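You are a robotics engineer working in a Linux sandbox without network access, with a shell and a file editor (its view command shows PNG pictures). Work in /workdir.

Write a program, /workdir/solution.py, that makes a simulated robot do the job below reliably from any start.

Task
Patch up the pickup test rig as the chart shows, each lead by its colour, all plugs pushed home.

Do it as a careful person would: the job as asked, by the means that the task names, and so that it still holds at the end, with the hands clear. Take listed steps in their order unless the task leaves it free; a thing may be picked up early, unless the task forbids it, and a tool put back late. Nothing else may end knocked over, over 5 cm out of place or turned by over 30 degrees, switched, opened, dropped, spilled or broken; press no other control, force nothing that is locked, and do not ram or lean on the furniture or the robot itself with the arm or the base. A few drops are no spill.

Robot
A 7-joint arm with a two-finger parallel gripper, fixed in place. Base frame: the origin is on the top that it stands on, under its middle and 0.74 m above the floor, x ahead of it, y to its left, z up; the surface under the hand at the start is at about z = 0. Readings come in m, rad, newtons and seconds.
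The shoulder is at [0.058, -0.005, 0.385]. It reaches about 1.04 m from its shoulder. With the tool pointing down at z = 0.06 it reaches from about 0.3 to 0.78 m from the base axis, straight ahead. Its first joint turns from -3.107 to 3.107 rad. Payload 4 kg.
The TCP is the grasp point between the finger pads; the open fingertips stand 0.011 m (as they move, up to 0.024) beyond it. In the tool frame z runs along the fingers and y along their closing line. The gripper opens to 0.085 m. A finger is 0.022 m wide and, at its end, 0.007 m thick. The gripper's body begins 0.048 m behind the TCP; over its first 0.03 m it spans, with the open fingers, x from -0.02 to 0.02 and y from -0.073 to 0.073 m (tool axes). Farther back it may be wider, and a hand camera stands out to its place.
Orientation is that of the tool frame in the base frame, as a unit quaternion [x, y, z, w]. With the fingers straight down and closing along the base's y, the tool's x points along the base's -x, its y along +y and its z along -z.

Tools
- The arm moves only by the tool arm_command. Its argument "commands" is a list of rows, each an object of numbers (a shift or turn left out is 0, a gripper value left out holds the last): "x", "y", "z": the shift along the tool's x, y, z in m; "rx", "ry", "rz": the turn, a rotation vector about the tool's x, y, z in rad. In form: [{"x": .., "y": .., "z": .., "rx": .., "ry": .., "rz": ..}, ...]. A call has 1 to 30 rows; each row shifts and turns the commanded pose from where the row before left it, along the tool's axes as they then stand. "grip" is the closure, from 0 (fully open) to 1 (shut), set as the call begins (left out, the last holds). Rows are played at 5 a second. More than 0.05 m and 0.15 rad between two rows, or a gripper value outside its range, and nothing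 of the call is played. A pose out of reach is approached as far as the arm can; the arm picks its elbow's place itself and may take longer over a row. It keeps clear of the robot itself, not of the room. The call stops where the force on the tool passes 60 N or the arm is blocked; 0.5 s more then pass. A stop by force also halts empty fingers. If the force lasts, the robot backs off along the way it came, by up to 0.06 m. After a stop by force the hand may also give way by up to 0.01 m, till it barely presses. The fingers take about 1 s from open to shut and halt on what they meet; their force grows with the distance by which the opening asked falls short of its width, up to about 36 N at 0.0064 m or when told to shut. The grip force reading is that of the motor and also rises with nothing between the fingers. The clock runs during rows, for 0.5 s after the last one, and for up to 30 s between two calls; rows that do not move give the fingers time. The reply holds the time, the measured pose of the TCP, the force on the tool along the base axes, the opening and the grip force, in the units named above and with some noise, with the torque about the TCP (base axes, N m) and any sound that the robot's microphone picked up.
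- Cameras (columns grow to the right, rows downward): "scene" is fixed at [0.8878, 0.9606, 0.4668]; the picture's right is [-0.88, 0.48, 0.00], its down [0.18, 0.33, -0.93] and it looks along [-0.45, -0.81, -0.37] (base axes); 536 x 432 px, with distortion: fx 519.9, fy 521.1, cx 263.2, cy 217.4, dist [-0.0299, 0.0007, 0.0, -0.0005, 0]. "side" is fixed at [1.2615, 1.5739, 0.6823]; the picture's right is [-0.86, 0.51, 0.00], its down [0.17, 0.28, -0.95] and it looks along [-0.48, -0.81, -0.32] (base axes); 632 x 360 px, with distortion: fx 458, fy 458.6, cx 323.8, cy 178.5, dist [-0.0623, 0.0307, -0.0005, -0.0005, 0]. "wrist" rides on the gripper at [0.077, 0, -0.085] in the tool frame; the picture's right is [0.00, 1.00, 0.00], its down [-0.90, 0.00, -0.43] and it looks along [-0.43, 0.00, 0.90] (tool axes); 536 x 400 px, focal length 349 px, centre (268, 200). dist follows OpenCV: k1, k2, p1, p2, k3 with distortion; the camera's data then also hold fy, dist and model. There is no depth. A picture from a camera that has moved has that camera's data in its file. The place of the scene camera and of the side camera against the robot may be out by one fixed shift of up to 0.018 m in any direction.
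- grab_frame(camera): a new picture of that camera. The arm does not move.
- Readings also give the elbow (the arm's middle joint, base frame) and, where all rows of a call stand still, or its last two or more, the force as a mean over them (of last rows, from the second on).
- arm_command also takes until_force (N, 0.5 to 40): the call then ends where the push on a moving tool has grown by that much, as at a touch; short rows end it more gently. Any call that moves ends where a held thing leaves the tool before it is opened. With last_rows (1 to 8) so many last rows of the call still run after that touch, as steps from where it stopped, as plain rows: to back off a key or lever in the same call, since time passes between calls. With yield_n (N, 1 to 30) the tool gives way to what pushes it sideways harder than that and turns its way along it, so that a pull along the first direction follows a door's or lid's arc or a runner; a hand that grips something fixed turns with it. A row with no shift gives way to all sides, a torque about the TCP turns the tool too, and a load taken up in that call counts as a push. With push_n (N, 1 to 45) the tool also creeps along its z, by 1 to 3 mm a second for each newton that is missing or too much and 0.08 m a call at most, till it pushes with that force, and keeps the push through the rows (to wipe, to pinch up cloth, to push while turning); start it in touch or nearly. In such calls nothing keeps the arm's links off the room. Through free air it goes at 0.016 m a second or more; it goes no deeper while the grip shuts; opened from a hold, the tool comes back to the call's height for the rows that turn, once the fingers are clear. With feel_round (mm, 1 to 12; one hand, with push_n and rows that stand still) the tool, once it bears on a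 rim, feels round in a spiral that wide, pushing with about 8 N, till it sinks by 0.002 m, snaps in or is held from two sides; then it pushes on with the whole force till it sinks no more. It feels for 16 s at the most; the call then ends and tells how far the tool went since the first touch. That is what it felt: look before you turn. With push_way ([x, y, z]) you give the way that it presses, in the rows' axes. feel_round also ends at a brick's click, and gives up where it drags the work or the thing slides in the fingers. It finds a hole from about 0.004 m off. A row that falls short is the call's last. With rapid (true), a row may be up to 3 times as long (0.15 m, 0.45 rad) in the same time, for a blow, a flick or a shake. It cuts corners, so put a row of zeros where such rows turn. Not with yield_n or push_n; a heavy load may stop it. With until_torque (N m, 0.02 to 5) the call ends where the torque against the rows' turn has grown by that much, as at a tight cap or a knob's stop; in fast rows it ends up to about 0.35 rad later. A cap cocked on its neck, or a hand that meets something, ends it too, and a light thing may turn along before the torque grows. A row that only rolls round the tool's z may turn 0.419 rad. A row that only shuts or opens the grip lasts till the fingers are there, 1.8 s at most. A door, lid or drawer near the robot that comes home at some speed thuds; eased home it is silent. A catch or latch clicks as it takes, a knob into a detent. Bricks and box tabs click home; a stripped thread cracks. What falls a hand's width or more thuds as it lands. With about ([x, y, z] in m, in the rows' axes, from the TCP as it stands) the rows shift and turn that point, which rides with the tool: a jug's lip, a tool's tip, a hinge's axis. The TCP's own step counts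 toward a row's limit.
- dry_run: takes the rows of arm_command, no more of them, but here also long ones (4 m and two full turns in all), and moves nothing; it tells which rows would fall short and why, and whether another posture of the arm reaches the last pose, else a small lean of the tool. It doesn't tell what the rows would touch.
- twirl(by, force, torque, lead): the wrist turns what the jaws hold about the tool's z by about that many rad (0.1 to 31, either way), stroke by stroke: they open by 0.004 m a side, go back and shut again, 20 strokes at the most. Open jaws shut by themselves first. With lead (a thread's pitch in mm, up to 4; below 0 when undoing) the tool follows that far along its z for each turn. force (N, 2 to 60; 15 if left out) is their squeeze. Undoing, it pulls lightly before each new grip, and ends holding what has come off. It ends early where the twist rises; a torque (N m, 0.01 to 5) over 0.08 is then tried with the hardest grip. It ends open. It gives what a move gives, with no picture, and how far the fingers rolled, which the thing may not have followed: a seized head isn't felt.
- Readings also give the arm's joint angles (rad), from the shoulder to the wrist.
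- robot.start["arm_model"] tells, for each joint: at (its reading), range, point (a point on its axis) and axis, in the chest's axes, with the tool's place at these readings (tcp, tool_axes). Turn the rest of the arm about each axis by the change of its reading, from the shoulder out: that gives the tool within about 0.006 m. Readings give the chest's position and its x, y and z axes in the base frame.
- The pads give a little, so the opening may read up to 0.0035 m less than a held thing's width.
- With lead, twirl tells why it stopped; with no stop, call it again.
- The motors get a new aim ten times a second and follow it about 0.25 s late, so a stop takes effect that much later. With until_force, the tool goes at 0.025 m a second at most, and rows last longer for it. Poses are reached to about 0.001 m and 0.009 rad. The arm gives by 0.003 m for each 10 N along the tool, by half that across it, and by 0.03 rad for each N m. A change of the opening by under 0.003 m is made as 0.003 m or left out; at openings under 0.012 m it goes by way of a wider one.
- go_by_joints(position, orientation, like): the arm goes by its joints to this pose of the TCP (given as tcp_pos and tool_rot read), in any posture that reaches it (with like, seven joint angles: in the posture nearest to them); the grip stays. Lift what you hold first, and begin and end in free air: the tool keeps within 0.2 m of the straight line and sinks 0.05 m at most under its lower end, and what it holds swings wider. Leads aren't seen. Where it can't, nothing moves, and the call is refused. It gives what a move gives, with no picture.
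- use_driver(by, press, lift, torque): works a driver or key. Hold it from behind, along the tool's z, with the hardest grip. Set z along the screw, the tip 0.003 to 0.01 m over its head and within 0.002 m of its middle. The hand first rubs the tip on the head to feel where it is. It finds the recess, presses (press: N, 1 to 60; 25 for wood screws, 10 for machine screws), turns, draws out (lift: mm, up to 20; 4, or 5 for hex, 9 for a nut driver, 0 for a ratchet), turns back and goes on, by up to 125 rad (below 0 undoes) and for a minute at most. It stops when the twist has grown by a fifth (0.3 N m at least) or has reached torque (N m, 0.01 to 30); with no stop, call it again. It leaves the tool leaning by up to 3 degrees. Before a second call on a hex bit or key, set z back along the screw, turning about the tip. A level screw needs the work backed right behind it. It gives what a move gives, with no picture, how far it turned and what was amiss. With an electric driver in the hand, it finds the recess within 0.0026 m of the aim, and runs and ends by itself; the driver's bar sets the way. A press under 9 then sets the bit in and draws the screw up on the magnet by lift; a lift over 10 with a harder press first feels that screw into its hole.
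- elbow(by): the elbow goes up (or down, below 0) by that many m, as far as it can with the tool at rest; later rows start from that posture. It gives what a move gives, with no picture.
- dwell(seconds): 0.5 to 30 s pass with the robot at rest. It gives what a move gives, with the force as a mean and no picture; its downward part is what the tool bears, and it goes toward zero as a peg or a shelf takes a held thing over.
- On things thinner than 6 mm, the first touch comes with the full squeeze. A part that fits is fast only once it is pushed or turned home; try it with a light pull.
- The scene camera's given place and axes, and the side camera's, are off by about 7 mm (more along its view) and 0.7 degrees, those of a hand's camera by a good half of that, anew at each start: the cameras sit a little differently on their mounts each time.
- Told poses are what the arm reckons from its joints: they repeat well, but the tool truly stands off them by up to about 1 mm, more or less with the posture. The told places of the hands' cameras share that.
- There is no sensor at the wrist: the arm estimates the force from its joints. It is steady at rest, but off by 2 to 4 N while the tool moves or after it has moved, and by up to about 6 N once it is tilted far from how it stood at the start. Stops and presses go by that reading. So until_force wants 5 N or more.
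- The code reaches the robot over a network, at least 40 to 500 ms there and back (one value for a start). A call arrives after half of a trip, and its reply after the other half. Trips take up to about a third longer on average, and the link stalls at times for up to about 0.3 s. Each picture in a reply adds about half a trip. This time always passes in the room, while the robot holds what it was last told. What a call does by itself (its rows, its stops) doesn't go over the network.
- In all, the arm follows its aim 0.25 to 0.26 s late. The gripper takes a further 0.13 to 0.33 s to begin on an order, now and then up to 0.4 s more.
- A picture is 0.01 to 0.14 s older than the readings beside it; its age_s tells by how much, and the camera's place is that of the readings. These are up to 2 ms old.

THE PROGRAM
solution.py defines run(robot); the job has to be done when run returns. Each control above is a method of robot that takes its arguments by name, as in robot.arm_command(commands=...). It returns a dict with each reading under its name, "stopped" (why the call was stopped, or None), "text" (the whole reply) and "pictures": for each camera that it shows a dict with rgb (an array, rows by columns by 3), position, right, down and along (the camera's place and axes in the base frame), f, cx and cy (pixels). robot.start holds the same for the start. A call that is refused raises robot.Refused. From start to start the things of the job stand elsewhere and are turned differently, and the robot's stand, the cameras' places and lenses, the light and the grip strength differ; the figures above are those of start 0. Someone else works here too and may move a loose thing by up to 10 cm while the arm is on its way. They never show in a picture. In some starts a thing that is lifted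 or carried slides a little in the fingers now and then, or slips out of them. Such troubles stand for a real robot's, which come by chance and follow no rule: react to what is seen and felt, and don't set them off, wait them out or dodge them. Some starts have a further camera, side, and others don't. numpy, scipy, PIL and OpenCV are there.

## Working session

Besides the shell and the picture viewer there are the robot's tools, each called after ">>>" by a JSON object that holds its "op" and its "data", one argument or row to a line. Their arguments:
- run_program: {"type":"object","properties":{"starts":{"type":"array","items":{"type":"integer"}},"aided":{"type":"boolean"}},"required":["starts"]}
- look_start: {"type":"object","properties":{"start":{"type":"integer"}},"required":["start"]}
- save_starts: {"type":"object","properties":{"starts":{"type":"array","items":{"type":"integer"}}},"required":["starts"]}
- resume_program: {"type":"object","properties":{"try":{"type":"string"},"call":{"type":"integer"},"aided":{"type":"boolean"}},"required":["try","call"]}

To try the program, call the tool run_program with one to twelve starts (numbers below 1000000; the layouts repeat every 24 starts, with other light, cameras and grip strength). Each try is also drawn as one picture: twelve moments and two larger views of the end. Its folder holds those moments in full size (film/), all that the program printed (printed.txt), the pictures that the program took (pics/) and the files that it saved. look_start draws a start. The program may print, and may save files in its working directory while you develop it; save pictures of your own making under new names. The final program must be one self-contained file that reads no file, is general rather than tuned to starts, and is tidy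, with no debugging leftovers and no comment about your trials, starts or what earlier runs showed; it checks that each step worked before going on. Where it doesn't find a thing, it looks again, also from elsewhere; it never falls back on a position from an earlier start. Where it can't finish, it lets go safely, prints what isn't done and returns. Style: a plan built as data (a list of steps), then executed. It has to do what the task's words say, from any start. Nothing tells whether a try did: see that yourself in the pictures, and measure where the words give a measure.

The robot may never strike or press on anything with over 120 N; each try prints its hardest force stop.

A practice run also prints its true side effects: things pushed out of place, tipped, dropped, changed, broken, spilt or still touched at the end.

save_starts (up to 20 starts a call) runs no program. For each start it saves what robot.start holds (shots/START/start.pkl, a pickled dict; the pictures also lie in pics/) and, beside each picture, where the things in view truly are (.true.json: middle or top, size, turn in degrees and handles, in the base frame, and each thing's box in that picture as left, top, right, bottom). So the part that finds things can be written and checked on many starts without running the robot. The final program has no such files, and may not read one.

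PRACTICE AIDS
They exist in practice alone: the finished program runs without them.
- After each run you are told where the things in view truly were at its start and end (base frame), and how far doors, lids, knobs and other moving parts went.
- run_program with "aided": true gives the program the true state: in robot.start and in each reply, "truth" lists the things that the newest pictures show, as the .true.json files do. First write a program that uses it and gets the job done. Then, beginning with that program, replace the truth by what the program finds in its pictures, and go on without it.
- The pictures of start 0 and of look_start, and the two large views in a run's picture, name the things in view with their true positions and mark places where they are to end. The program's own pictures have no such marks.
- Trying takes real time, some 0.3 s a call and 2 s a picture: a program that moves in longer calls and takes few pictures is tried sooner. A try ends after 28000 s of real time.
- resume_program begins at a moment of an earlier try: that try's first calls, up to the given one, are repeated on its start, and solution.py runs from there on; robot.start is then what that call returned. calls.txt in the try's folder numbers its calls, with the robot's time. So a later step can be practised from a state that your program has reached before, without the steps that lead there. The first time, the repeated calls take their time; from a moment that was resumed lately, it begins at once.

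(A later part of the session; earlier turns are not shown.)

```bash
cd /workdir && cat src/p2.py
```

```text
# ---------------------------------------------------------------- pictures

# Colours as (log red/green, log green/blue), counted from the colour of the table's wood.
HUES = {"white": (-0.18, -0.31), "red": (0.83, -0.21), "yellow": (0.0, 0.72),
        "blue": (-0.58, -0.89), "green": (-0.73, 0.15), "purple": (0.32, -1.04)}


def ramp(value, low, high):
    return np.clip((value - low) / (high - low), 0, 1)


def tones_of(rgb):
    """Log brightness and the two log colour ratios."""
    c = np.log(rgb.astype(np.float32) + 12)
    return np.stack([c.mean(-1), c[..., 0] - c[..., 1], c[..., 1] - c[..., 2]], -1)


def wood_tone(tones):
    """The table's tone among these, or None if too little of it is there."""
    light, red, yellow = tones.T
    tones = tones[(red < 1.2 * yellow) & (red > 0.25 * yellow) & (red + yellow > 0.3)
                  & (light > 4.0)]
    if len(tones) < 60:
        return None
    warmth = tones[:, 1] + tones[:, 2]
    return np.median(tones[warmth > 0.75 * np.percentile(warmth, 90)], 0)


class Picture:
    """One picture. mount is the camera's error (shift and turn in its own axes)."""

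    def __init__(self, data, mount=None, wood=None):
        self.rgb = np.asarray(data["rgb"])
        self.size = np.array(self.rgb.shape[1::-1])
        self.focal = np.array([data["f"], data.get("fy", data["f"])])
        self.centre = np.array([data["cx"], data["cy"]]) - 0.5
        self.dist = np.asarray(data.get("dist", np.zeros(5)), float)
        self.told = (np.asarray(data["position"], float),
                     np.array([data["right"], data["down"], data["along"]], float).T)
        self.set_mount(np.zeros(6) if mount is None else mount)
        self.hidden = np.zeros(self.rgb.shape[:2], np.uint8)
        tones = tones_of(self.rgb)
        table = grid(np.arange(-0.2, 0.9, 0.01), np.arange(-0.7, 0.8, 0.01), [0.0])
        radius = np.hypot(table[:, 0], table[:, 1])
        table = table[(radius > 0.2) & (radius < (0.65 if wood is None else 0.95))]
        own = wood_tone(self.sample(tones, table[self.shows(table)]))
        self.wood = next(w for w in (own, wood, np.array([5.0, 0.22, 0.38])) if w is not None)
        self.tones = (tones - self.wood).astype(np.float32)
        self.maps = {}

    def set_mount(self, mount):
        self.position = self.told[0] + self.told[1] @ mount[:3]
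        self.axes = self.told[1] @ turn(*mount[3:])

    def tool(self):
        """The tool's position and axes when a hand camera's picture was taken."""
        axes = self.told[1] @ CAMERA_AXES.T
        return self.told[0] - axes @ CAMERA_AT, axes

    def project(self, points):
        seen = (points - self.position) @ self.axes
        flat = seen[..., :2] / np.maximum(seen[..., 2:], 1e-4)
        r2 = np.minimum((flat ** 2).sum(-1, keepdims=True), 1.5)
        return flat * (1 + r2 * (self.dist[0] + r2 * self.dist[1])) * self.focal + self.centre

    def onto(self, pixels, point, normal):
        """Where the rays through a hand camera's pixels meet a plane."""
        rays = np.c_[(np.atleast_2d(pixels) - self.centre) / self.focal, np.ones(np.size(pixels) // 2)]
        rays = rays @ self.axes.T
        return self.position + rays * ((point - self.position) @ normal / (rays @ normal))[:, None]

    def sample(self, image, points):
        """The image's values where these points appear."""
        pixels = np.clip(self.project(points), -1, self.size).astype(np.float32).reshape(-1, 2)
        count = len(pixels)
        pixels = np.pad(pixels, ((0, 1024 - count % 1024), (0, 0))).reshape(-1, 1024, 2)
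        values = cv2.remap(image, pixels, None, cv2.INTER_LINEAR, borderMode=cv2.BORDER_REPLICATE)
        return values.reshape(-1, *image.shape[2:])[:count].reshape(
            points.shape[:-1] + image.shape[2:])

    def shows(self, points):
        pixels = self.project(points)
        inside = ((pixels >= 1) & (pixels <= self.size - 2)).all(-1)
        return inside & (self.sample(self.hidden, points) == 0)

    def cover(self, points, margin=3):
        """The part of the picture that a convex solid with these points covers."""
        mask = np.zeros_like(self.hidden)
        points = points[(points - self.position) @ self.axes[:, 2] > 0.015]
        if len(points) > 2:
            hull = cv2.convexHull(np.clip(self.project(points), -9000, 9000).astype(np.int32))
            cv2.fillConvexPoly(mask, hull, 255)
        return cv2.dilate(mask, np.ones((2 * margin + 1,) * 2, np.uint8))

    def hide_fingers(self, opening):
        position, axes = self.tool()
        finger = finger_points(opening)
        for side, (low, high) in itertools.product((1, -1), ((-0.02, 0.03), (-0.07, -0.012))):
            part = finger[(finger[:, 2] > low) & (finger[:, 2] < high)] * [1, side, 1]
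            if high < 0:
                part[:, 1] = side * np.maximum(np.abs(part[:, 1]), opening / 2 * 0.6)
            self.hidden |= self.cover(part @ axes.T + position, margin=10)

    def colour(self, name):
        """How much each pixel looks like a lead's colour, or like "black", from 0 to 1."""
        if name not in self.maps:
            light, hue = self.tones[..., 0], self.tones[..., 1:]
            if name == "black":
                vivid = np.max([self.colour(c) for c in HUES if c != "white"], 0)
                share = ramp(-light, 0.35, 0.85) * (1 - vivid)
            else:
                size = np.hypot(*HUES[name])
                way = np.array(HUES[name]) / size
                along, across = hue @ way, np.abs(hue @ [-way[1], way[0]])
                if name == "white":
                    share = ramp(along, 0.14, 0.27) * ramp(-across, -0.15, -0.08)
                    share *= ramp(light, -0.4, -0.1) * ramp(-along, -0.65, -0.5)
                else:
                    share = ramp(along, 0.18 + 0.12 * size, 0.18 + 0.4 * size)
                    share *= ramp(0.45 * along - across, -0.05, 0.05)
            self.maps[name] = share.astype(np.float32)
        return self.maps[name]


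# ---------------------------------------------------------------- the rig

def rig_looks():
    """Points on and round the rig: place, the way they face, tone, its spread, weight."""
    green = (-0.47, -0.25, -0.31, 0.25, 0.05, 0.08, 1.0)
    cream = (-0.12, -0.05, -0.11, 0.25, 0.04, 0.06, 0.7)
    gold = (0.1, -0.1, 0.05, 0.35, 0.12, 0.3, 1.5)
    wood = (0.0, 0.0, 0.0, 0.25, 0.04, 0.07, 0.5)
    black = (-0.8, -0.19, -0.28, 0.35, 0.06, 0.1, 1.0)
    span, top = np.linspace, [RIG_HEIGHT]
    parts = [(grid(span(-0.12, 0.205, 10), [-0.008, -0.098], top), (0, 0, 1), green),
             (grid([0.175, 0.213], [-0.02, -0.05, -0.08], top), (0, 0, 1), green),
             (grid(span(-0.21, 0.21, 10), [0], [0.02, 0.07]), (0, 1, 0), cream),
             (grid([-0.22], [-0.02, -0.09], [0.02, 0.07]), (-1, 0, 0), black),
             (grid([0.22], [-0.02, -0.09], [0.02, 0.07]), (1, 0, 0), black),
             (grid([-0.205, -0.185], span(-0.08, -0.03, 3), [0.1]), (0, 0, 1), gold),
             (grid([-0.16, -0.138], span(-0.08, -0.03, 3), [0.1]), (0, 0, 1), black),
             (grid(span(-0.2, 0.2, 10), [0.03], [0]), (0, 1, 1), wood),
             (grid([-0.228], span(-0.1, -0.01, 4), top), (0, 0, 1), wood),
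             (grid([0.228], span(-0.1, -0.01, 4), top), (0, 0, 1), wood),
             (grid([-0.26], span(-0.1, 0, 4), [0]), (-1, 0, 1), wood),
             (grid([0.26], span(-0.1, 0, 4), [0]), (1, 0, 1), wood)]
    return np.array([(*point, *way, *tone) for points, way, tone in parts for point in points])


def rig_match(picture, places):
    """How well the picture agrees with the rig standing at each place (x, y, yaw)."""
    looks, axes = rig_looks(), rig_axes(places[:, 2])
    points = looks[:, :3] @ axes + (places * [1, 1, 0])[:, None]
    sight = picture.position - points
    facing = (sight * (looks[:, 3:6] @ axes)).sum(-1) > 0.1 * np.linalg.norm(sight, axis=-1)
    tones = picture.sample(cv2.GaussianBlur(picture.tones, (0, 0), 1.0), points)
    like = np.exp(-0.5 * (((tones - looks[:, 6:9]) / looks[:, 9:12]) ** 2).sum(-1))
    return ((like - 0.2) * looks[:, 12] * (facing & picture.shows(points))).sum(1)


def climb(score, starts, steps):
    """Improve each start on ever finer grids; returns the places and their scores."""
    places = np.atleast_2d(starts)
    offsets = grid(*[np.arange(-2, 3)] * places.shape[1])
    offsets = offsets[np.argsort(np.abs(offsets).sum(1), kind="stable")]
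    for step in steps:
        tried = places[:, None] + offsets * step
        scores = score(tried.reshape(-1, places.shape[1])).reshape(len(places), -1)
        places = tried[np.arange(len(places)), scores.argmax(1)]
    return places, scores.max(1)


def find_rig(pictures):
    """The rig's rough place (x, y, yaw), or None."""
    def score(places):
        parts = np.array_split(places, 1 + len(places) // 3000)
        return np.concatenate([sum(rig_match(p, part) for p in pictures) for part in parts])

    tops = grid(np.arange(-0.3, 0.85, 0.025), np.arange(-0.7, 0.85, 0.025), [RIG_HEIGHT])
    radius = np.hypot(tops[:, 0], tops[:, 1])
    tops = tops[(radius > 0.22) & (radius < 0.85)]
    likely = np.zeros(len(tops), bool)
    for picture in pictures:
        tones = cv2.GaussianBlur(picture.tones, (0, 0), 1.0)
        dark = ((tones[..., 1] < -0.17) & (tones[..., 0] < -0.15)).astype(np.uint8)
        dark = cv2.dilate(dark, np.ones((7, 7), np.uint8))
        likely |= picture.shows(tops) & (picture.sample(dark, tops) > 0)
    if not likely.any():
        return None
    places = np.array([[*(top - heading(yaw) * RIG_DEPTH / 2)[:2], yaw] for top in tops[likely]
                       for yaw in np.arange(48) * np.pi / 24])
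    steps = [np.array([s, s, 4 * s]) for s in (0.008, 0.004, 0.002)]
    places, scores = climb(score, places[np.argsort(-score(places))[:12]], steps)
    return places[scores.argmax()] if scores.max() > 10 else None


def spot_contrast(picture, rig_axes_, points):
    """How much darker than a ring round it each point of the rig's face is."""
    angles = np.arange(8) * np.pi / 4
    ring = 0.0045 * np.c_[np.cos(angles), np.zeros(8), np.sin(angles)] @ rig_axes_
    light = np.ascontiguousarray(picture.tones[..., 0])
    around = np.sort(picture.sample(light, points[..., None, :] + ring), -1)
    return around[..., 1] - picture.sample(light, points)


def find_hole(picture, rig, index, reach):
    """A socket's middle on the rig's face, looked for within reach of where it should be."""
    span = np.arange(-reach, reach + 1e-6, 0.0005)
    points = rig.socket(index) + grid(span, [0], span) @ rig.axes
    contrast = spot_contrast(picture, rig.axes, points)
    middle, light = points[contrast.argmax()], np.ascontiguousarray(picture.tones[..., 0])
    if contrast.max() < 0.22:
        return None
    patch = grid(np.linspace(-1, 1, 21), [0], np.linspace(-1, 1, 21))
    patch = 0.004 * patch[np.linalg.norm(patch, axis=1) <= 1] @ rig.axes
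    for _ in range(3):
        values = picture.sample(light, middle + patch)
        weight = np.maximum(0.6 * np.percentile(values, 80) + 0.4 * values.min() - values, 0)
        middle = middle + weight @ patch / (weight.sum() + 1e-9)
    return middle


def find_socket_row(picture):
    """The rig's place (x, y, yaw) from the longest row of dark spots that has the sockets'
    pitch, and how many spots that row has."""
    light = cv2.GaussianBlur(picture.tones[..., 0], (0, 0), 0.6)
    ring = ((0, 4), (0, -4), (3, 0), (-3, 0), (2, 3), (2, -3), (-2, 3), (-2, -3))
    dip = np.sort([np.roll(light, shift, (0, 1)) for shift in ring], 0)[1] - light
    peaks = (dip > 0.07) & (dip == ndimage.maximum_filter(dip, 5)) & (picture.hidden == 0)
    rows, columns = np.nonzero(peaks & (light > -0.95))
    order = np.argsort(-dip[rows, columns])[:500]
    rows, columns = rows[order], columns[order]
    spots, depth = picture.onto(np.c_[columns, rows], UP * SOCKET_Z, UP), dip[rows, columns]
    gaps = np.linalg.norm(spots[:, None] - spots, axis=-1)
    best, row = 0.0, spots[:0]
    for first, second in np.argwhere(np.abs(gaps - 0.036) < 0.003):
        chain = [first, second]
        while len(chain) < len(SOCKET_A):
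            way = spots[chain[-1]] - spots[first]
            off = np.linalg.norm(spots - spots[chain[-1]] - 0.036 * unit(way), axis=1)
            if off.min() > 0.0035:
                break
            chain.append(off.argmin())
        pitch = gaps[first, chain[-1]] / (len(chain) - 1)
        score = np.minimum(depth[chain], 0.3).sum()
        if score > best and len(chain) > 4 and abs(pitch - 0.036) < 0.0012:
            best, row = score, spots[chain]
    if not len(row):
        return None, 0
    step = np.polyfit(np.arange(len(row)), row, 1)[0]
    cut = ~picture.shows(np.array([row[0] - 1.3 * step, row[-1] + 1.3 * step]))
    middle = row.mean(0) + step * (len(SOCKET_A) - len(row)) / 2 * (int(cut[1]) - int(cut[0]))
    inward = np.cross(UP, step)
    inward *= np.sign(inward @ (middle - picture.position))
    return np.r_[middle[:2], bearing(inward)], len(row)


def sight_holes(picture, rig, reach):
    """The pixel of each empty socket that the picture shows."""
    found = {}
    for index in range(len(SOCKET_A)):
        around = rig.socket(index) + grid([-0.008, 0.008], [0], [-0.008, 0.008]) @ rig.axes
        if index not in rig.filled and picture.shows(around).all():
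            middle = find_hole(picture, rig, index, reach)
            if middle is not None:
                found[index] = picture.project(middle)
    return found


def calibrate(sightings, rig):
    """Fit the rig's place and the camera's mount to sightings [(picture, {socket: pixel})]."""
    def misfit(values):
        rig.place(*values[6:9])
        sway = values[9:].reshape(-1, 3)
        errors = [values[:3] / 0.003, values[3:6] / 0.006, sway.ravel() / 0.0005]
        for (picture, pixels), shift in zip(sightings, sway):
            picture.set_mount(values[:6])
            holes = np.array([rig.socket(index) for index in pixels]) + shift
            errors.append((picture.project(holes) - list(pixels.values())).ravel() / 0.25)
        return np.concatenate(errors)

    first = np.r_[np.zeros(6), rig.origin[:2], rig.yaw, np.zeros(3 * len(sightings))]
    values = least_squares(misfit, first, x_scale=0.001).x
    values = least_squares(misfit, values, x_scale=0.001, loss="soft_l1", f_scale=2).x
    return values[:6], np.sqrt(np.mean(misfit(values) ** 2))


# ---------------------------------------------------------------- the chart

def read_chart(picture, rig):
    """Which two sockets each colour joins, from the chart's row of dots; None if unclear."""
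    rise = np.array([0, -0.42, 0.91])
    cells = grid(np.arange(0.36, -0.04, -0.001), np.arange(-0.33, 0.33, 0.001))
    local = np.array([0, -0.17, 0.07]) + cells[:, :1] * rise + cells[:, 1:] * [1, 0, 0]
    points = rig.world(local).reshape(400, -1, 3)
    seen, dots = picture.shows(points), []
    for colour in HUES:
        if colour != "white":
            share = picture.sample(picture.colour(colour), points) * seen
            fill = cv2.GaussianBlur(share, (0, 0), 4.5)
            for _ in range(2):
                row, column = np.unravel_index(fill[:230].argmax(), fill[:230].shape)
                if fill[row, column] < 0.45:
                    return None
                dots.append((column, row, colour))
                cv2.circle(fill, (int(column), int(row)), 25, 0, -1)
    columns, rows, colours = zip(*sorted(dots))
    line = np.polyfit(columns, rows, 1)
    gaps = np.diff(columns)
    slots = np.r_[0, np.cumsum(np.round(gaps / np.median(gaps)))].astype(int)
    spacing = np.polyfit(slots, columns, 2)
    if (np.abs(np.polyval(line, columns) - rows).max() > 5 or slots[-1] >= len(SOCKET_A)
            or np.abs(np.polyval(spacing, slots) - columns).max() > 4 or len(set(slots)) < 10):
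        return None

    # The white dots are outlines. They fill the gaps, and as many slots at the ends as are left.
    light = picture.sample(np.ascontiguousarray(picture.tones[..., 0]), points)
    circle = np.exp(1j * np.arange(16) * np.pi / 8)

    def outlined(slot):
        column = np.polyval(spacing, slot)
        middles = grid(np.arange(-4, 5), np.arange(-4, 5)) @ [1, 1j]
        middles = middles + column + 1j * np.polyval(line, column)
        radii = np.median(gaps) * np.array([0.08, 0.18, 0.3])
        spots = middles[:, None, None] + radii[:, None] * circle
        inner, edge, outer = ndimage.map_coordinates(
            light, [spots.imag, spots.real], order=1, mode="nearest").transpose(1, 0, 2)
        return np.percentile(np.minimum(inner, outer) - edge, 35, axis=1).max()

    fits = [min(outlined(k - first) for k in range(len(SOCKET_A)) if k - first not in slots)
            for first in range(len(SOCKET_A) - slots[-1])]
    first = int(np.argmax(fits))
    if fits[first] < 0.02 + 1.5 * max([0.0] + sorted(fits)[:-1]):
        return None
    named = dict(zip(slots + first, colours))
    return {colour: [k for k in range(len(SOCKET_A)) if named.get(k, "white") == colour]
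            for colour in HUES}


# ---------------------------------------------------------------- the leads

def plug_looks():
    """Points (x, y, height of the surface) on a plug's body, beside it, ahead, on its boot."""
    body = grid(-np.linspace(PIN + 0.0013, BODY_END - 0.0022, 9), np.linspace(-0.0042, 0.0042, 5))
    body = np.c_[body, np.sqrt(BODY_RADIUS ** 2 - body[:, 1] ** 2)]
    beside = grid(-np.linspace(PIN + 0.002, BODY_END - 0.002, 6), [-0.007, 0.007], [0.0])
    ahead = grid([-PIN + 0.0015, -PIN + 0.004], [-0.0035, 0.0035], [0.0043])
    boot = grid(-np.linspace(BODY_END + 0.0015, PLUG_END - 0.001, 4), [-0.0015, 0.0015], [0.003])
    return body, beside, ahead, boot


def plug_shares(picture, colour, tips, ways):
    """For plugs with these tips and ways: the colour on, beside and ahead of the body, and
    the black of the boot. Each is a share from 0 to 1."""
    sight = picture.position - (tips - 0.028 * ways)
    ahead = (sight * ways).sum(-1, keepdims=True)
    front = sight - ahead * ways
    front /= np.linalg.norm(front, axis=-1, keepdims=True)
    shares = []
    for part, (points, name) in enumerate(zip(plug_looks(), (colour, colour, colour, "black"))):
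        up = np.where(ahead > 0, -front, front) if part == 2 else front
        axes = np.stack([ways, np.cross(front, ways), up], 1)
        shares.append(picture.sample(picture.colour(name), points @ axes + tips[:, None]).mean(1))
    return np.array(shares)


def plug_score(shares):
    return np.array([1.0, -0.35, -0.3, 0.6]) @ shares


class Plug:
    """A plug: its colour, its pin's tip, and the way that it points."""

    def __init__(self, colour, tip, way, score=0.0):
        self.colour, self.tip, self.way, self.score = colour, tip, way, score
        self.middle = tip - way * (PIN + BODY_END) / 2


def fit_lying_plugs(picture, colour, middles):
    """The plugs of this colour that lie on the table near these middles."""
    def lines(places):
        ways = np.c_[np.cos(places[:, 2]), np.sin(places[:, 2]), np.zeros(len(places))]
        return places * [1, 1, 0] + UP * BODY_RADIUS + ways * (PIN + BODY_END) / 2, ways

    def score(places):
        return plug_score(plug_shares(picture, colour, *lines(places)))

    starts = []
    for middle in middles:
        tried = np.array([[*(middle + heading(yaw) * slide)[:2], yaw]
                          for yaw in np.arange(32) * np.pi / 16 for slide in (-0.007, 0, 0.007)])
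        starts.append(tried[score(tried).argmax()])
    steps = [np.array([s, s, 40 * s]) for s in (0.002, 0.001, 0.0004)]
    places, scores = climb(score, starts, steps)
    tips, ways = lines(places)
    body, beside, _, boot = plug_shares(picture, colour, tips, ways)
    plugs = []
    for k in np.argsort(-scores):
        plug = Plug(colour, tips[k], ways[k], scores[k])
        whole = picture.shows(tips[k] - np.outer([PIN, 0.03, PLUG_END], ways[k])).all()
        if whole and body[k] > 0.6 and boot[k] > 0.3 and beside[k] < 0.65 and scores[k] > 0.8:
            if all(np.linalg.norm(plug.middle - other.middle) > 0.0095 for other in plugs):
                plugs.append(plug)
    return plugs


def body_ends(picture, colour, tip, way, reach=0.007):
    """For a plug that should have this tip and way: by how much the front and the rear end of
    its body appear shifted along it, and how sharp the weaker of the two ends is."""
    hue = (0.5, *HUES[colour]) if colour == "white" else (0.15, *HUES[colour])
    tint = np.ascontiguousarray(picture.tones @ unit(np.array(hue, np.float32)))
    side = unit(np.cross(picture.position - tip, way))
    axes = np.array([way, side, np.cross(way, side)])
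    shifts = np.arange(-reach, reach + 1e-6, 0.0001)
    rim = np.array([-0.0035, -0.0028, 0.0028, 0.0035])
    front = np.c_[np.full(4, -PIN), rim, np.sqrt(BODY_RADIUS ** 2 - rim ** 2)]
    rear = grid([-BODY_END], [-0.001, 0.0, 0.001], [0.0042])
    found = []
    for edge, inward in ((front, -1), (rear, 1)):
        points = tip + edge @ axes + shifts[:, None, None] * way
        step = sum(picture.sample(tint, points + inward * gap * way).mean(1)
                   - picture.sample(tint, points - inward * gap * way).mean(1)
                   for gap in (0.0003, 0.0007, 0.0012)) / 3
        found.append((shifts[step.argmax()], step.max()))
    return np.array(found)[:, 0], min(found[0][1], found[1][1])


def side_offset(picture, tip, way):
    """How far to its left a held plug appears, from the mirror line of its boot."""
    side = unit(np.cross(picture.position - tip, way))
    light = np.ascontiguousarray(picture.tones[..., 0])
    shifts = np.arange(-0.002, 0.00201, 0.00005)
    half = grid(-np.linspace(BODY_END - 0.008, BODY_END + 0.006, 15), np.linspace(0.001, 0.011, 26))
    middles = tip + half[:, :1] * way + shifts[:, None, None] * side
    left, right = (picture.sample(light, middles + sign * half[:, 1:] * side) for sign in (1, -1))
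    likeness = [np.corrcoef(np.diff(a), np.diff(b))[0, 1] for a, b in zip(left, right)]
    return shifts[np.argmax(likeness)] * side


class Table:
    """What was last seen on the table round the rig, in cells along the rig's a and d."""

    CELL = 0.0015
    UNSEEN, BARE, OTHER = 0, 1, 2
    CODES = {colour: 3 + k for k, colour in enumerate(HUES)}

    def __init__(self, rig):
        self.rig, self.plugs, self.latest, self.fresh = rig, [], [], None
        a, d = np.arange(-0.63, 0.63, self.CELL), np.arange(-0.26, 0.47, self.CELL)
        self.corner = np.array([a[0], d[0]])
        self.points = rig.world(grid(a, d, [0.003])).reshape(len(a), len(d), 3)
        self.free = rig.distance(self.points) > -0.002
        self.cells = np.zeros((len(a), len(d)), np.uint8)

    def at(self, points, layer=None):
        index = np.rint((self.rig.local(points)[..., :2] - self.corner) / self.CELL).astype(int)
        index = np.clip(index, 0, np.array(self.cells.shape) - 1)
        return (self.cells if layer is None else layer)[index[..., 0], index[..., 1]]

    def hide_solids(self, picture):
        span = np.linspace
        case = grid(span(-RIG_HALF, RIG_HALF, 12), [-RIG_DEPTH, 0], [0, RIG_HEIGHT])
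        pickups = grid([-0.216, -0.12], [-0.092, -0.014], [0.104])
        chart = grid(span(-0.27, 0.27, 12), [-0.14, -0.33], [0, 0.1])
        plate = grid(span(-0.09, 0.12, 6), span(-0.14, 0.21, 8), [0.06, 0.108])
        column = grid([0.01, 0.11], [-0.05, 0.05], span(0.1, 0.45, 12))
        for solid in (*map(self.rig.world, (case, pickups, chart)), plate, column):
            picture.hidden |= picture.cover(solid, margin=1)

    def update(self, picture):
        """Take in a hand camera's picture. latest are the plugs in it, fresh the cells."""
        self.hide_solids(picture)
        sight = picture.position - self.points
        seen = self.free & picture.shows(self.points)
        seen &= np.linalg.norm(sight, axis=-1) < min(0.62, 2.2 * picture.position[2])
        tones = picture.sample(cv2.GaussianBlur(picture.tones, (0, 0), 0.8), self.points)
        woody = (np.abs(tones[..., 1]) < 0.14) & (np.abs(tones[..., 2]) < 0.24)
        cells = np.where(woody & (tones[..., 0] > -0.95), self.BARE, self.OTHER)
        found = []
        for colour, code in self.CODES.items():
            share = picture.sample(picture.colour(colour), self.points) * seen
            cells[share > 0.4] = code
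            thick = cv2.GaussianBlur(share, (0, 0), 0.004 / self.CELL)
            peaks = np.argwhere((thick > 0.56) & (thick == ndimage.maximum_filter(thick, 7)))
            peaks = peaks[np.argsort(-thick[tuple(peaks.T)])[:40]]
            if len(peaks):
                found += fit_lying_plugs(picture, colour, self.points[tuple(peaks.T)])
        self.cells[seen] = cells[seen]
        found = [plug for plug in found if not self.is_plugged(plug, picture)]
        self.latest, self.fresh = found, ndimage.binary_erosion(seen | ~self.free, iterations=8)
        self.plugs = found + [
            old for old in self.plugs if not self.at(old.middle, self.fresh) and not any(
                new.colour == old.colour and np.linalg.norm(new.middle - old.middle) < 0.02
                for new in found)]

    def is_plugged(self, plug, picture):
        """Is this only the image of a plug that sits in a socket?"""
        pixel = picture.project(plug.middle)
        size = picture.focal[0] / np.linalg.norm(plug.middle - picture.position)
        return any(np.linalg.norm(picture.project(self.rig.socket(index, 0.0135)) - pixel)
                   < 0.012 * size for index, colour in self.rig.filled.items()
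                   if colour == plug.colour)

    def of_colour(self, colour):
        return [plug for plug in self.plugs if plug.colour == colour]

    def forget(self, colour):
        """The lead has been moved."""
        self.plugs = [plug for plug in self.plugs if plug.colour != colour]
        own = ndimage.binary_dilation(self.cells == self.CODES[colour], iterations=6)
        self.cells[own & np.isin(self.cells, (self.OTHER, self.CODES[colour]))] = self.BARE

    def covered(self, colour):
        """At how many crossings another lead lies over this one."""
        def near(name):
            labels, _ = ndimage.label(self.cells == self.CODES[name], np.ones((3, 3)))
            long = (np.bincount(labels.ravel())[labels] > 45) & (labels > 0)
            return ndimage.binary_dilation(long, iterations=3)

        count, own = 0, near(colour)
        for other in set(HUES) - {colour}:
            labels, crossings = ndimage.label(own & near(other))
            for middle in ndimage.center_of_mass(labels > 0, labels, range(1, crossings + 1)):
                a, d = np.rint(middle).astype(int)
                core = self.cells[a - 1:a + 2, d - 1:d + 2]
                count += (core == self.CODES[other]).sum() > (core == self.CODES[colour]).sum()
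        return count

    def room(self):
        """For each cell, how far it is to anything but bare table."""
        taken = ndimage.binary_opening(self.cells == self.OTHER, iterations=2)
        taken |= (self.cells > self.OTHER) | (self.cells == self.UNSEEN) | ~self.free
        taken[[0, -1]] = taken[:, [0, -1]] = True
        return ndimage.distance_transform_edt(~taken) * self.CELL
```

```bash
cd /workdir && cat src/p3.py
```

```text
# ---------------------------------------------------------------- motion

def course(poses, step, blend):
    """Poses, one for each row, along straight legs; blend rows round off ends and corners.

    step is the length of a row, one for all legs or one for each.
    """
    poses = np.asarray(poses, float)
    legs = np.diff(poses, axis=0)
    angles = np.hypot(legs[:, 3], np.linalg.norm(legs[:, 4:], axis=1))
    rows = np.maximum(np.linalg.norm(legs[:, :3], axis=1) / step, angles / 0.135)
    times = np.r_[0, np.cumsum(rows + 1e-6)]
    ticks = np.linspace(0, times[-1], int(np.ceil(times[-1])) + 1)[1:]
    dense = np.stack([np.interp(ticks, times, column) for column in poses.T], 1)
    padded = np.vstack([[poses[0]] * (blend - 1) + list(dense) + [poses[-1]] * (blend - 1)])
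    return np.lib.stride_tricks.sliding_window_view(padded, blend, axis=0).mean(-1)


def rows_along(start, poses, most=(0.049, 0.148)):
    """Command rows from the start through the poses, none longer than most (m, rad)."""
    rows, here = [], start
    for pose in poses:
        angle = Rotation.from_matrix(axes_of(here).T @ axes_of(pose)).magnitude()
        parts = 1 + int(max(np.linalg.norm(pose[:3] - here[:3]) / most[0], angle / most[1]))
        for there in np.linspace(here, pose, parts + 1)[1:]:
            axes = axes_of(here)
            twist = Rotation.from_matrix(axes.T @ axes_of(there)).as_rotvec()
            values = map(float, [*axes.T @ (there[:3] - here[:3]), *twist])
            rows.append(dict(zip(("x", "y", "z", "rx", "ry", "rz"), values)))
            here = there
    return rows


class Joints:
    """The arm's joints, from the model that the robot gives of itself."""

    def __init__(self, start):
        model, chest = start["arm_model"], np.array(start["chest axes"], float)
        self.at, self.range = np.array(model["at"]), np.array(model["range"]).T
        self.points = model["point"] @ chest + start["chest position"]
        self.axes = unit(model["axis"] @ chest)
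        self.tcp = model["tcp"] @ chest + start["chest position"]
        self.tool = (model["tool_axes"] @ chest).T

    def forward(self, angles):
        """The TCP's positions and the tool's axes for rows of joint angles."""
        positions, axes = np.tile(self.tcp, (len(angles), 1)), self.tool
        for k in reversed(range(7)):
            turns = Rotation.from_rotvec(np.outer(angles[:, k] - self.at[k], self.axes[k]))
            positions = turns.apply(positions - self.points[k]) + self.points[k]
            axes = turns.as_matrix() @ axes
        return positions, axes

    def solve(self, pose):
        """Angles for the pose with the elbow up and the wrist clear of its stops, or None."""
        goal = axes_of(pose)

        def misfit(angles):
            positions, axes = self.forward(angles)
            twist = Rotation.from_matrix(axes @ goal.T).as_rotvec()
            return np.c_[300 * (positions - pose[:3]), 100 * twist, 0.5 * angles[:, [2, 4]],
                         2 * np.maximum(np.abs(angles[:, 6]) - 2.5, 0)]

        def slopes(angles):
            errors = misfit(angles + np.vstack([np.zeros(7), 1e-6 * np.eye(7)]))
            return (errors[1:] - errors[0]).T / 1e-6

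        first = [bearing(wrist_of(pose)), 0.6, 0, 1.7, 0, 0.8, np.clip(twist_of(pose) + np.pi, -2.9, 2.9)]
        fit = least_squares(lambda angles: misfit(angles[None])[0], first, slopes,
                            self.range + [[0.01], [-0.01]], max_nfev=60)
        return fit.x if np.abs(fit.fun[:6]).max() < 0.5 else None

    def poses(self, path):
        """The hand's poses on the way through rows of joint angles."""
        angles = np.vstack([np.linspace(a, b, 4 + int(np.abs(b - a).max() / 0.12))
                            for a, b in zip(path, path[1:])])
        return np.array([pose_of(*frame) for frame in zip(*self.forward(angles))])


class Arm:
    """Moves the hand, and keeps track of the pose that it was last told."""

    def __init__(self, robot):
        self.robot, self.reply, self.heard = robot, robot.start, ""
        self.opening = FULL_OPENING
        twist = robot.start["joint angles"][6] - np.pi
        self.aim = self.pose(near=bearing(wrist_of(self.pose(near=0.0))) + twist)

    def pose(self, near=None):
        """The measured pose, with its yaw next to near or to the aim's."""
        axes = Rotation.from_quat(self.reply["tool_rot"]).as_matrix()
        return pose_of(self.reply["tcp_pos"], axes, self.aim[3] if near is None else near)

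    def width(self):
        return self.reply["gripper_width"]

    def force(self):
        return np.array(self.reply["contact_force"])

    def call(self, rows, **options):
        grip = float(np.clip(1 - self.opening / FULL_OPENING, 0, 1))
        self.reply = self.robot.arm_command(commands=rows, grip=grip, **options)
        self.heard += str(self.reply.get("heard") or "")
        return self.reply["stopped"]

    def grip(self, opening):
        self.opening = opening
        self.call([{"x": 0.0}])

    def can_follow(self, poses):
        """Ask the arm whether its joints allow these poses in turn."""
        keep = np.unique(np.linspace(0, len(poses) - 1, min(len(poses), 14)).round().astype(int))
        rows = rows_along(self.aim, poses[keep], most=(1.0, 1.5))
        try:
            return not self.robot.dry_run(commands=rows).get("would fall short")
        except self.robot.Refused:
            return False

    def follow(self, poses, until_force=None):
        """Go through the poses. Returns True if the force asked for ended the move."""
        options = {"until_force": until_force} if until_force else {}
        for part in np.array_split(poses, 1 + (len(rows_along(self.aim, poses)) - 1) // 30):
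            rows = rows_along(self.aim, part)
            start = self.aim
            for first in range(0, len(rows), 30):
                stopped = self.call(rows[first:first + 30], **options)
                if stopped:
                    break
            self.aim = part[-1]
            if stopped:
                passed = np.vstack([start, part])
                gap = np.linalg.norm(passed[:, :3] - self.reply["tcp_pos"], axis=1)
                gap += 0.1 * np.abs(wrap(passed[:, 3] - self.pose()[3]))
                self.aim = self.pose(near=passed[gap.argmin(), 3])
                if until_force and "as much as was asked" in stopped:
                    return True
                raise Trouble("the arm was stopped: " + stopped)
        return False

    def line(self, pose, step=0.02, blend=1, until_force=None):
        return self.follow(course([self.aim, pose], step, blend), until_force)

    def nudge(self, by, **options):
        return self.line(shifted(self.aim, by), **options)

    def settle(self, pose, tolerance=0.0009):
        """Go to the pose and take out what the joints' friction leaves over."""
        self.line(pose, step=0.012, blend=2)
        for _ in range(2):
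            error = pose[:3] - self.pose()[:3]
            if np.linalg.norm(error) < tolerance:
                break
            self.nudge(0.8 * error)


def around_column(start, end):
    """Legs from start to end that bend round the robot's column."""
    poses = np.linspace(start, end, 9)
    off = poses[:, :2] - SHOULDER[:2]
    radius = np.linalg.norm(off, axis=1)
    ends = np.minimum(radius[[0, -1]], 0.23)
    least = np.interp(np.arange(9), [0, 2, 6, 8], [ends[0], 0.23, 0.23, ends[1]])
    if np.linalg.norm(end[:2] - start[:2]) > 0.1:
        poses[:, :2] = SHOULDER[:2] + off * (np.maximum(radius, least) / radius)[:, None]
    return list(poses)


def routes(start, end, height):
    """Ways from start to end, the short ones first: up to a height, across, and down."""
    low = max(height, min(start[2], end[2]))
    for z in sorted({round(max(low, level), 3) for level in (0, 0.12, 0.17, 0.25, 0.34, 0.44)}):
        rise = shifted(start, UP * max(0.0, z - start[2]))
        drop = shifted(end, UP * max(0.0, z - end[2]))
        yield [start] + around_column(rise, drop) + [end]


# ---------------------------------------------------------------- planning

def best_view(rig, points, height, start):
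    """Hand poses with the camera at this height, first those that show most of the points."""
    cameras = rig.world(grid(np.arange(-0.55, 0.56, 0.1), np.arange(-0.04, 0.5, 0.08), [height]))
    points = points[::1 + len(points) // 300]
    cameras = cameras[np.linalg.norm(cameras[:, None] - points, axis=-1).min(1) < 1.1 * height]
    shares = np.array([0.03, 0.06, 0.08, 0.1, 0.16, 0.22])[:, None, None, None] / height
    open_sight = rig.distance(points + shares * (cameras[:, None] - points)).min(0) > 0
    open_sight &= np.linalg.norm(cameras[:, None] - points, axis=-1) < 1.35 * height
    poses, scores = [], []
    for yaw, tilt in grid(np.arange(16) * np.pi / 8 + rig.yaw, [-0.3, 0.0, 0.25]):
        axes = hand_axes(yaw, tilt)
        tried = np.tile(pose_of(np.zeros(3), axes), (len(cameras), 1))
        tried[:, :3] = cameras - axes @ CAMERA_AT
        seen = (points - cameras[:, None]) @ (axes @ CAMERA_AXES)
        right, down = seen[..., 0] / seen[..., 2], seen[..., 1] / seen[..., 2]
        shown = (open_sight & (np.abs(right) < 0.68) & (down > -0.48) & (down < 0.1)).mean(1)
        for k in np.flatnonzero((reach_margin(tried) > 0.005) & (shown > 0)):
            for pose in windings(tried[k]):
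                effort = 0.03 * abs(pose[3] - start[3]) + 0.1 * np.linalg.norm((pose - start)[:3])
                poses.append(pose)
                scores.append(shown[k] * (1 - effort))
    poses = [poses[k] for k in np.argsort(scores)[::-1][:60]]
    return [pose for pose in poses if rig.clearance(pose, FULL_OPENING)[0] > 0.02]


class Grasp:
    """A way to hold a lying plug, with the fingertips down on the table. The pads' middle is
    back from the pin's tip; a flipped hand has its camera on the side of the pin."""

    def __init__(self, plug, tilt, roll, back, opening, flipped=False):
        self.plug, self.tilt, self.opening = plug, tilt, opening
        axes = hand_axes(bearing(plug.way) + np.pi * flipped, tilt, roll)
        held = plug.tip - back * plug.way
        self.corners = grid([-0.011, 0.011], np.array([-1, 1]) * (opening / 2 + 0.007), [FINGER_TIP])
        depth = (held[2] + (self.corners @ axes[2]).min()) / axes[2, 2]
        self.pose = pose_of(held - depth * axes[:, 2], axes)
        self.note_hold(self.pose)
        body = self.tip - np.outer(np.arange(PIN, BODY_END, 0.001), self.way)
        self.hold = (np.clip(FINGER_TIP - body[:, 2], 0, 0.005) / 0.11
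                     * ramp(-np.abs(body[:, 0]), -0.0115, -0.0105)).sum()
        self.cost = 1.5 * (1 - self.hold) + 0.5 * abs(roll) + 0.3 * abs(tilt) + 0.3 * (opening < 0.02)

    def note_hold(self, pose):
        """Keep the plug's tip and way in the axes of the tool at this pose."""
        axes = axes_of(pose)
        self.tip, self.way = (self.plug.tip - pose[:3]) @ axes, self.plug.way @ axes


def insertions(rig, tip, tilt, socket):
    """(cost, pose) with the held pin's tip at the socket's mouth, the best first."""
    way = heading(rig.yaw)
    rolls = np.array([0, -0.1, 0.1, -0.2, 0.2, -0.3, 0.3, -0.42, 0.42])
    axes = [hand_axes(rig.yaw, tilt, roll) for roll in rolls]
    poses = np.array([pose_of(rig.socket(socket) - a @ tip, a) for a in axes])
    home = shifted(poses, PIN * way)
    reach = np.minimum(reach_margin(home), reach_margin(shifted(poses, -STAND_OFF * way)))
    clear = rig.clearance(home, RELEASE, but=socket)
    costs = np.abs(rolls) + 0.6 * ramp(-reach, -0.015, 0) + 0.8 * ramp(-clear, -0.007, -0.002)
    return [(costs[k], poses[k]) for k in np.argsort(costs) if reach[k] > 0 and clear[k] > 0.002]


def clutter(table, grasp):
    """What lies where the fingers come down, as a cost."""
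    axes, plug = axes_of(grasp.pose), grasp.plug
    aside = np.linspace(0.0095, grasp.opening / 2 + 0.008, 6)
    prints = grid(np.linspace(-0.012, 0.012, 9), np.r_[aside, -aside], [FINGER_TIP])
    prints = prints @ axes.T + grasp.pose[:3]
    cost = 4 * np.mean(table.at(prints) > table.OTHER)
    for other in table.plugs:
        if other is not plug and np.linalg.norm(other.middle - plug.middle) < 0.07:
            spine = other.tip - np.outer(np.linspace(0.004, PLUG_END, 12), other.way)
            gap = np.linalg.norm((prints[:, None] - spine)[..., :2], axis=-1).min()
            cost += 1.5 * ramp(-gap, -BODY_RADIUS - 0.002, -BODY_RADIUS + 0.002)
    return cost


def best_grasp(table, plug, sockets):
    """The best grasp after which the plug can go into one of the sockets, or None.
    With no sockets, any grasp will do that lifts the plug."""
    rig, grasps = table.rig, []
    tilts = (0.09, 0.0, 0.17, 0.26, 0.35, 0.44, 0.52, -0.09, -0.17, -0.26, -0.35, -0.44, -0.52)
    for tilt, back in itertools.product(tilts, (0.028, 0.031, 0.034, 0.037)):
        tried = [Grasp(plug, tilt, roll, back, opening, flipped)
                 for roll in (0.0, -0.08, 0.08, -0.16, 0.16) for opening in OPENINGS
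                 for flipped in ((False,) if sockets else (False, True))]
        reach = reach_margin([grasp.pose for grasp in tried])
        for grasp, margin in zip(tried, reach):
            if margin > 0 and grasp.hold > 0.15:
                grasp.cost += 0.5 * ramp(-margin, -0.015, 0) + clutter(table, grasp)
                grasps.append(grasp)
    best = None
    for grasp in sorted(grasps, key=lambda grasp: grasp.cost):
        if best and grasp.cost >= best.cost:
            break
        clear = rig.clearance([grasp.pose, hover_of(grasp.pose)], grasp.opening).min()
        if clear > 0.004:
            costs = [cost for socket in sockets
                     for cost, _ in insertions(rig, grasp.tip, grasp.tilt, socket)]
            grasp.cost += min(costs, default=np.inf if sockets else 0.0)
            grasp.cost += 0.5 * ramp(-clear, -0.012, -0.004)
            if grasp.cost < (best.cost if best else np.inf):
                best = grasp
    return best


def hover_of(pose):
    return within_reach(drawn_back(pose, HOVER))


def approach_of(rig, insertion):
    return within_reach(shifted(drawn_back(insertion, 0.05), -0.025 * heading(rig.yaw)))


def swing_cost(rig, sockets, grasp_pose, insertion):
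    """For the second plug's way from the table to its socket: 0 if the lead ends as a plain
    bow, more if it gets a loop. The poses count their full turns."""
    first, second = sockets
    chord = bearing(grasp_pose[:3] - rig.socket(first, PLUG_END))
    swing = insertion[3] - grasp_pose[3]
    bend = wrap(chord - rig.yaw - np.pi) + wrap(grasp_pose[3] - chord) + swing
    return abs(bend - np.pi * np.sign(second - first)) / (2 * np.pi) + 0.05 * abs(swing)


def landings(table, sockets):
    """(cost, socket, way): where the free plug can be laid when the held one goes into that
    socket. The way leads from the socket to the free plug."""
    rig, room, found = table.rig, table.room(), []
    waiting = [code for colour, code in table.CODES.items() if colour not in rig.filled.values()]
    for pair, angle in itertools.product((sockets, sockets[::-1]), np.arange(-1.5, 1.51, 0.1)):
        yaw = rig.yaw + np.pi + angle
        track = rig.socket(pair[0], PLUG_END) * [1, 1, 0] + np.outer(
            np.linspace(0, TOUCH_DOWN, 80), heading(yaw))
        spot = track[0] + LAID * heading(yaw)
        poses = [np.r_[spot[:2], 0.025, yaw + off, 0, 0] for off in (-0.7, 0.0, 0.7)]
        ends = windings(np.r_[rig.socket(pair[1], 0.03), rig.yaw, 0, 0])
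        swings = [min(swing_cost(rig, pair, start, end) for start in windings(pose) for end in ends)
                  for pose in poses]
        solid = rig.distance(track[-20:] + 0.08 * UP).min()
        cost = (3 * ramp(-reach_margin(poses[1]), -0.04, 0.04) + 3 * ramp(-solid, -0.13, -0.03)
                + 2 * ramp(-table.at(track[-20:], room).min(), -0.07, 0)
                + 0.4 * np.isin(table.at(track), waiting).any() + 0.2 * angle ** 2 + np.mean(swings))
        if solid > 0.03:
            found.append((cost, pair[0], heading(yaw)))
    return sorted(found, key=lambda landing: landing[0])


def laying_legs(landing, end):
    """From above the landing spot down to the end, in an arc that keeps the lead stretched."""
    span = (end[:3] - landing) * [1, 1, 0]
    legs = [np.r_[landing + 0.04 * heading(end[3]) + HANG * UP, end[3], 0, 0]]
    last = np.arctan2(end[2], np.linalg.norm(span))
    for share in np.linspace(0, 1, 6)[:-1]:
        angle = np.pi / 2 + share * (last - np.pi / 2)
        radius = STRETCHED + share * (np.hypot(end[2], np.linalg.norm(span)) - STRETCHED)
        place = landing + radius * (np.cos(angle) * unit(span) + np.sin(angle) * UP)
        legs.append(np.r_[place + 0.04 * (1 - share) * heading(end[3]), end[3], share * end[4:]])
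    return list(within_twist(within_reach(legs))) + [end]
```

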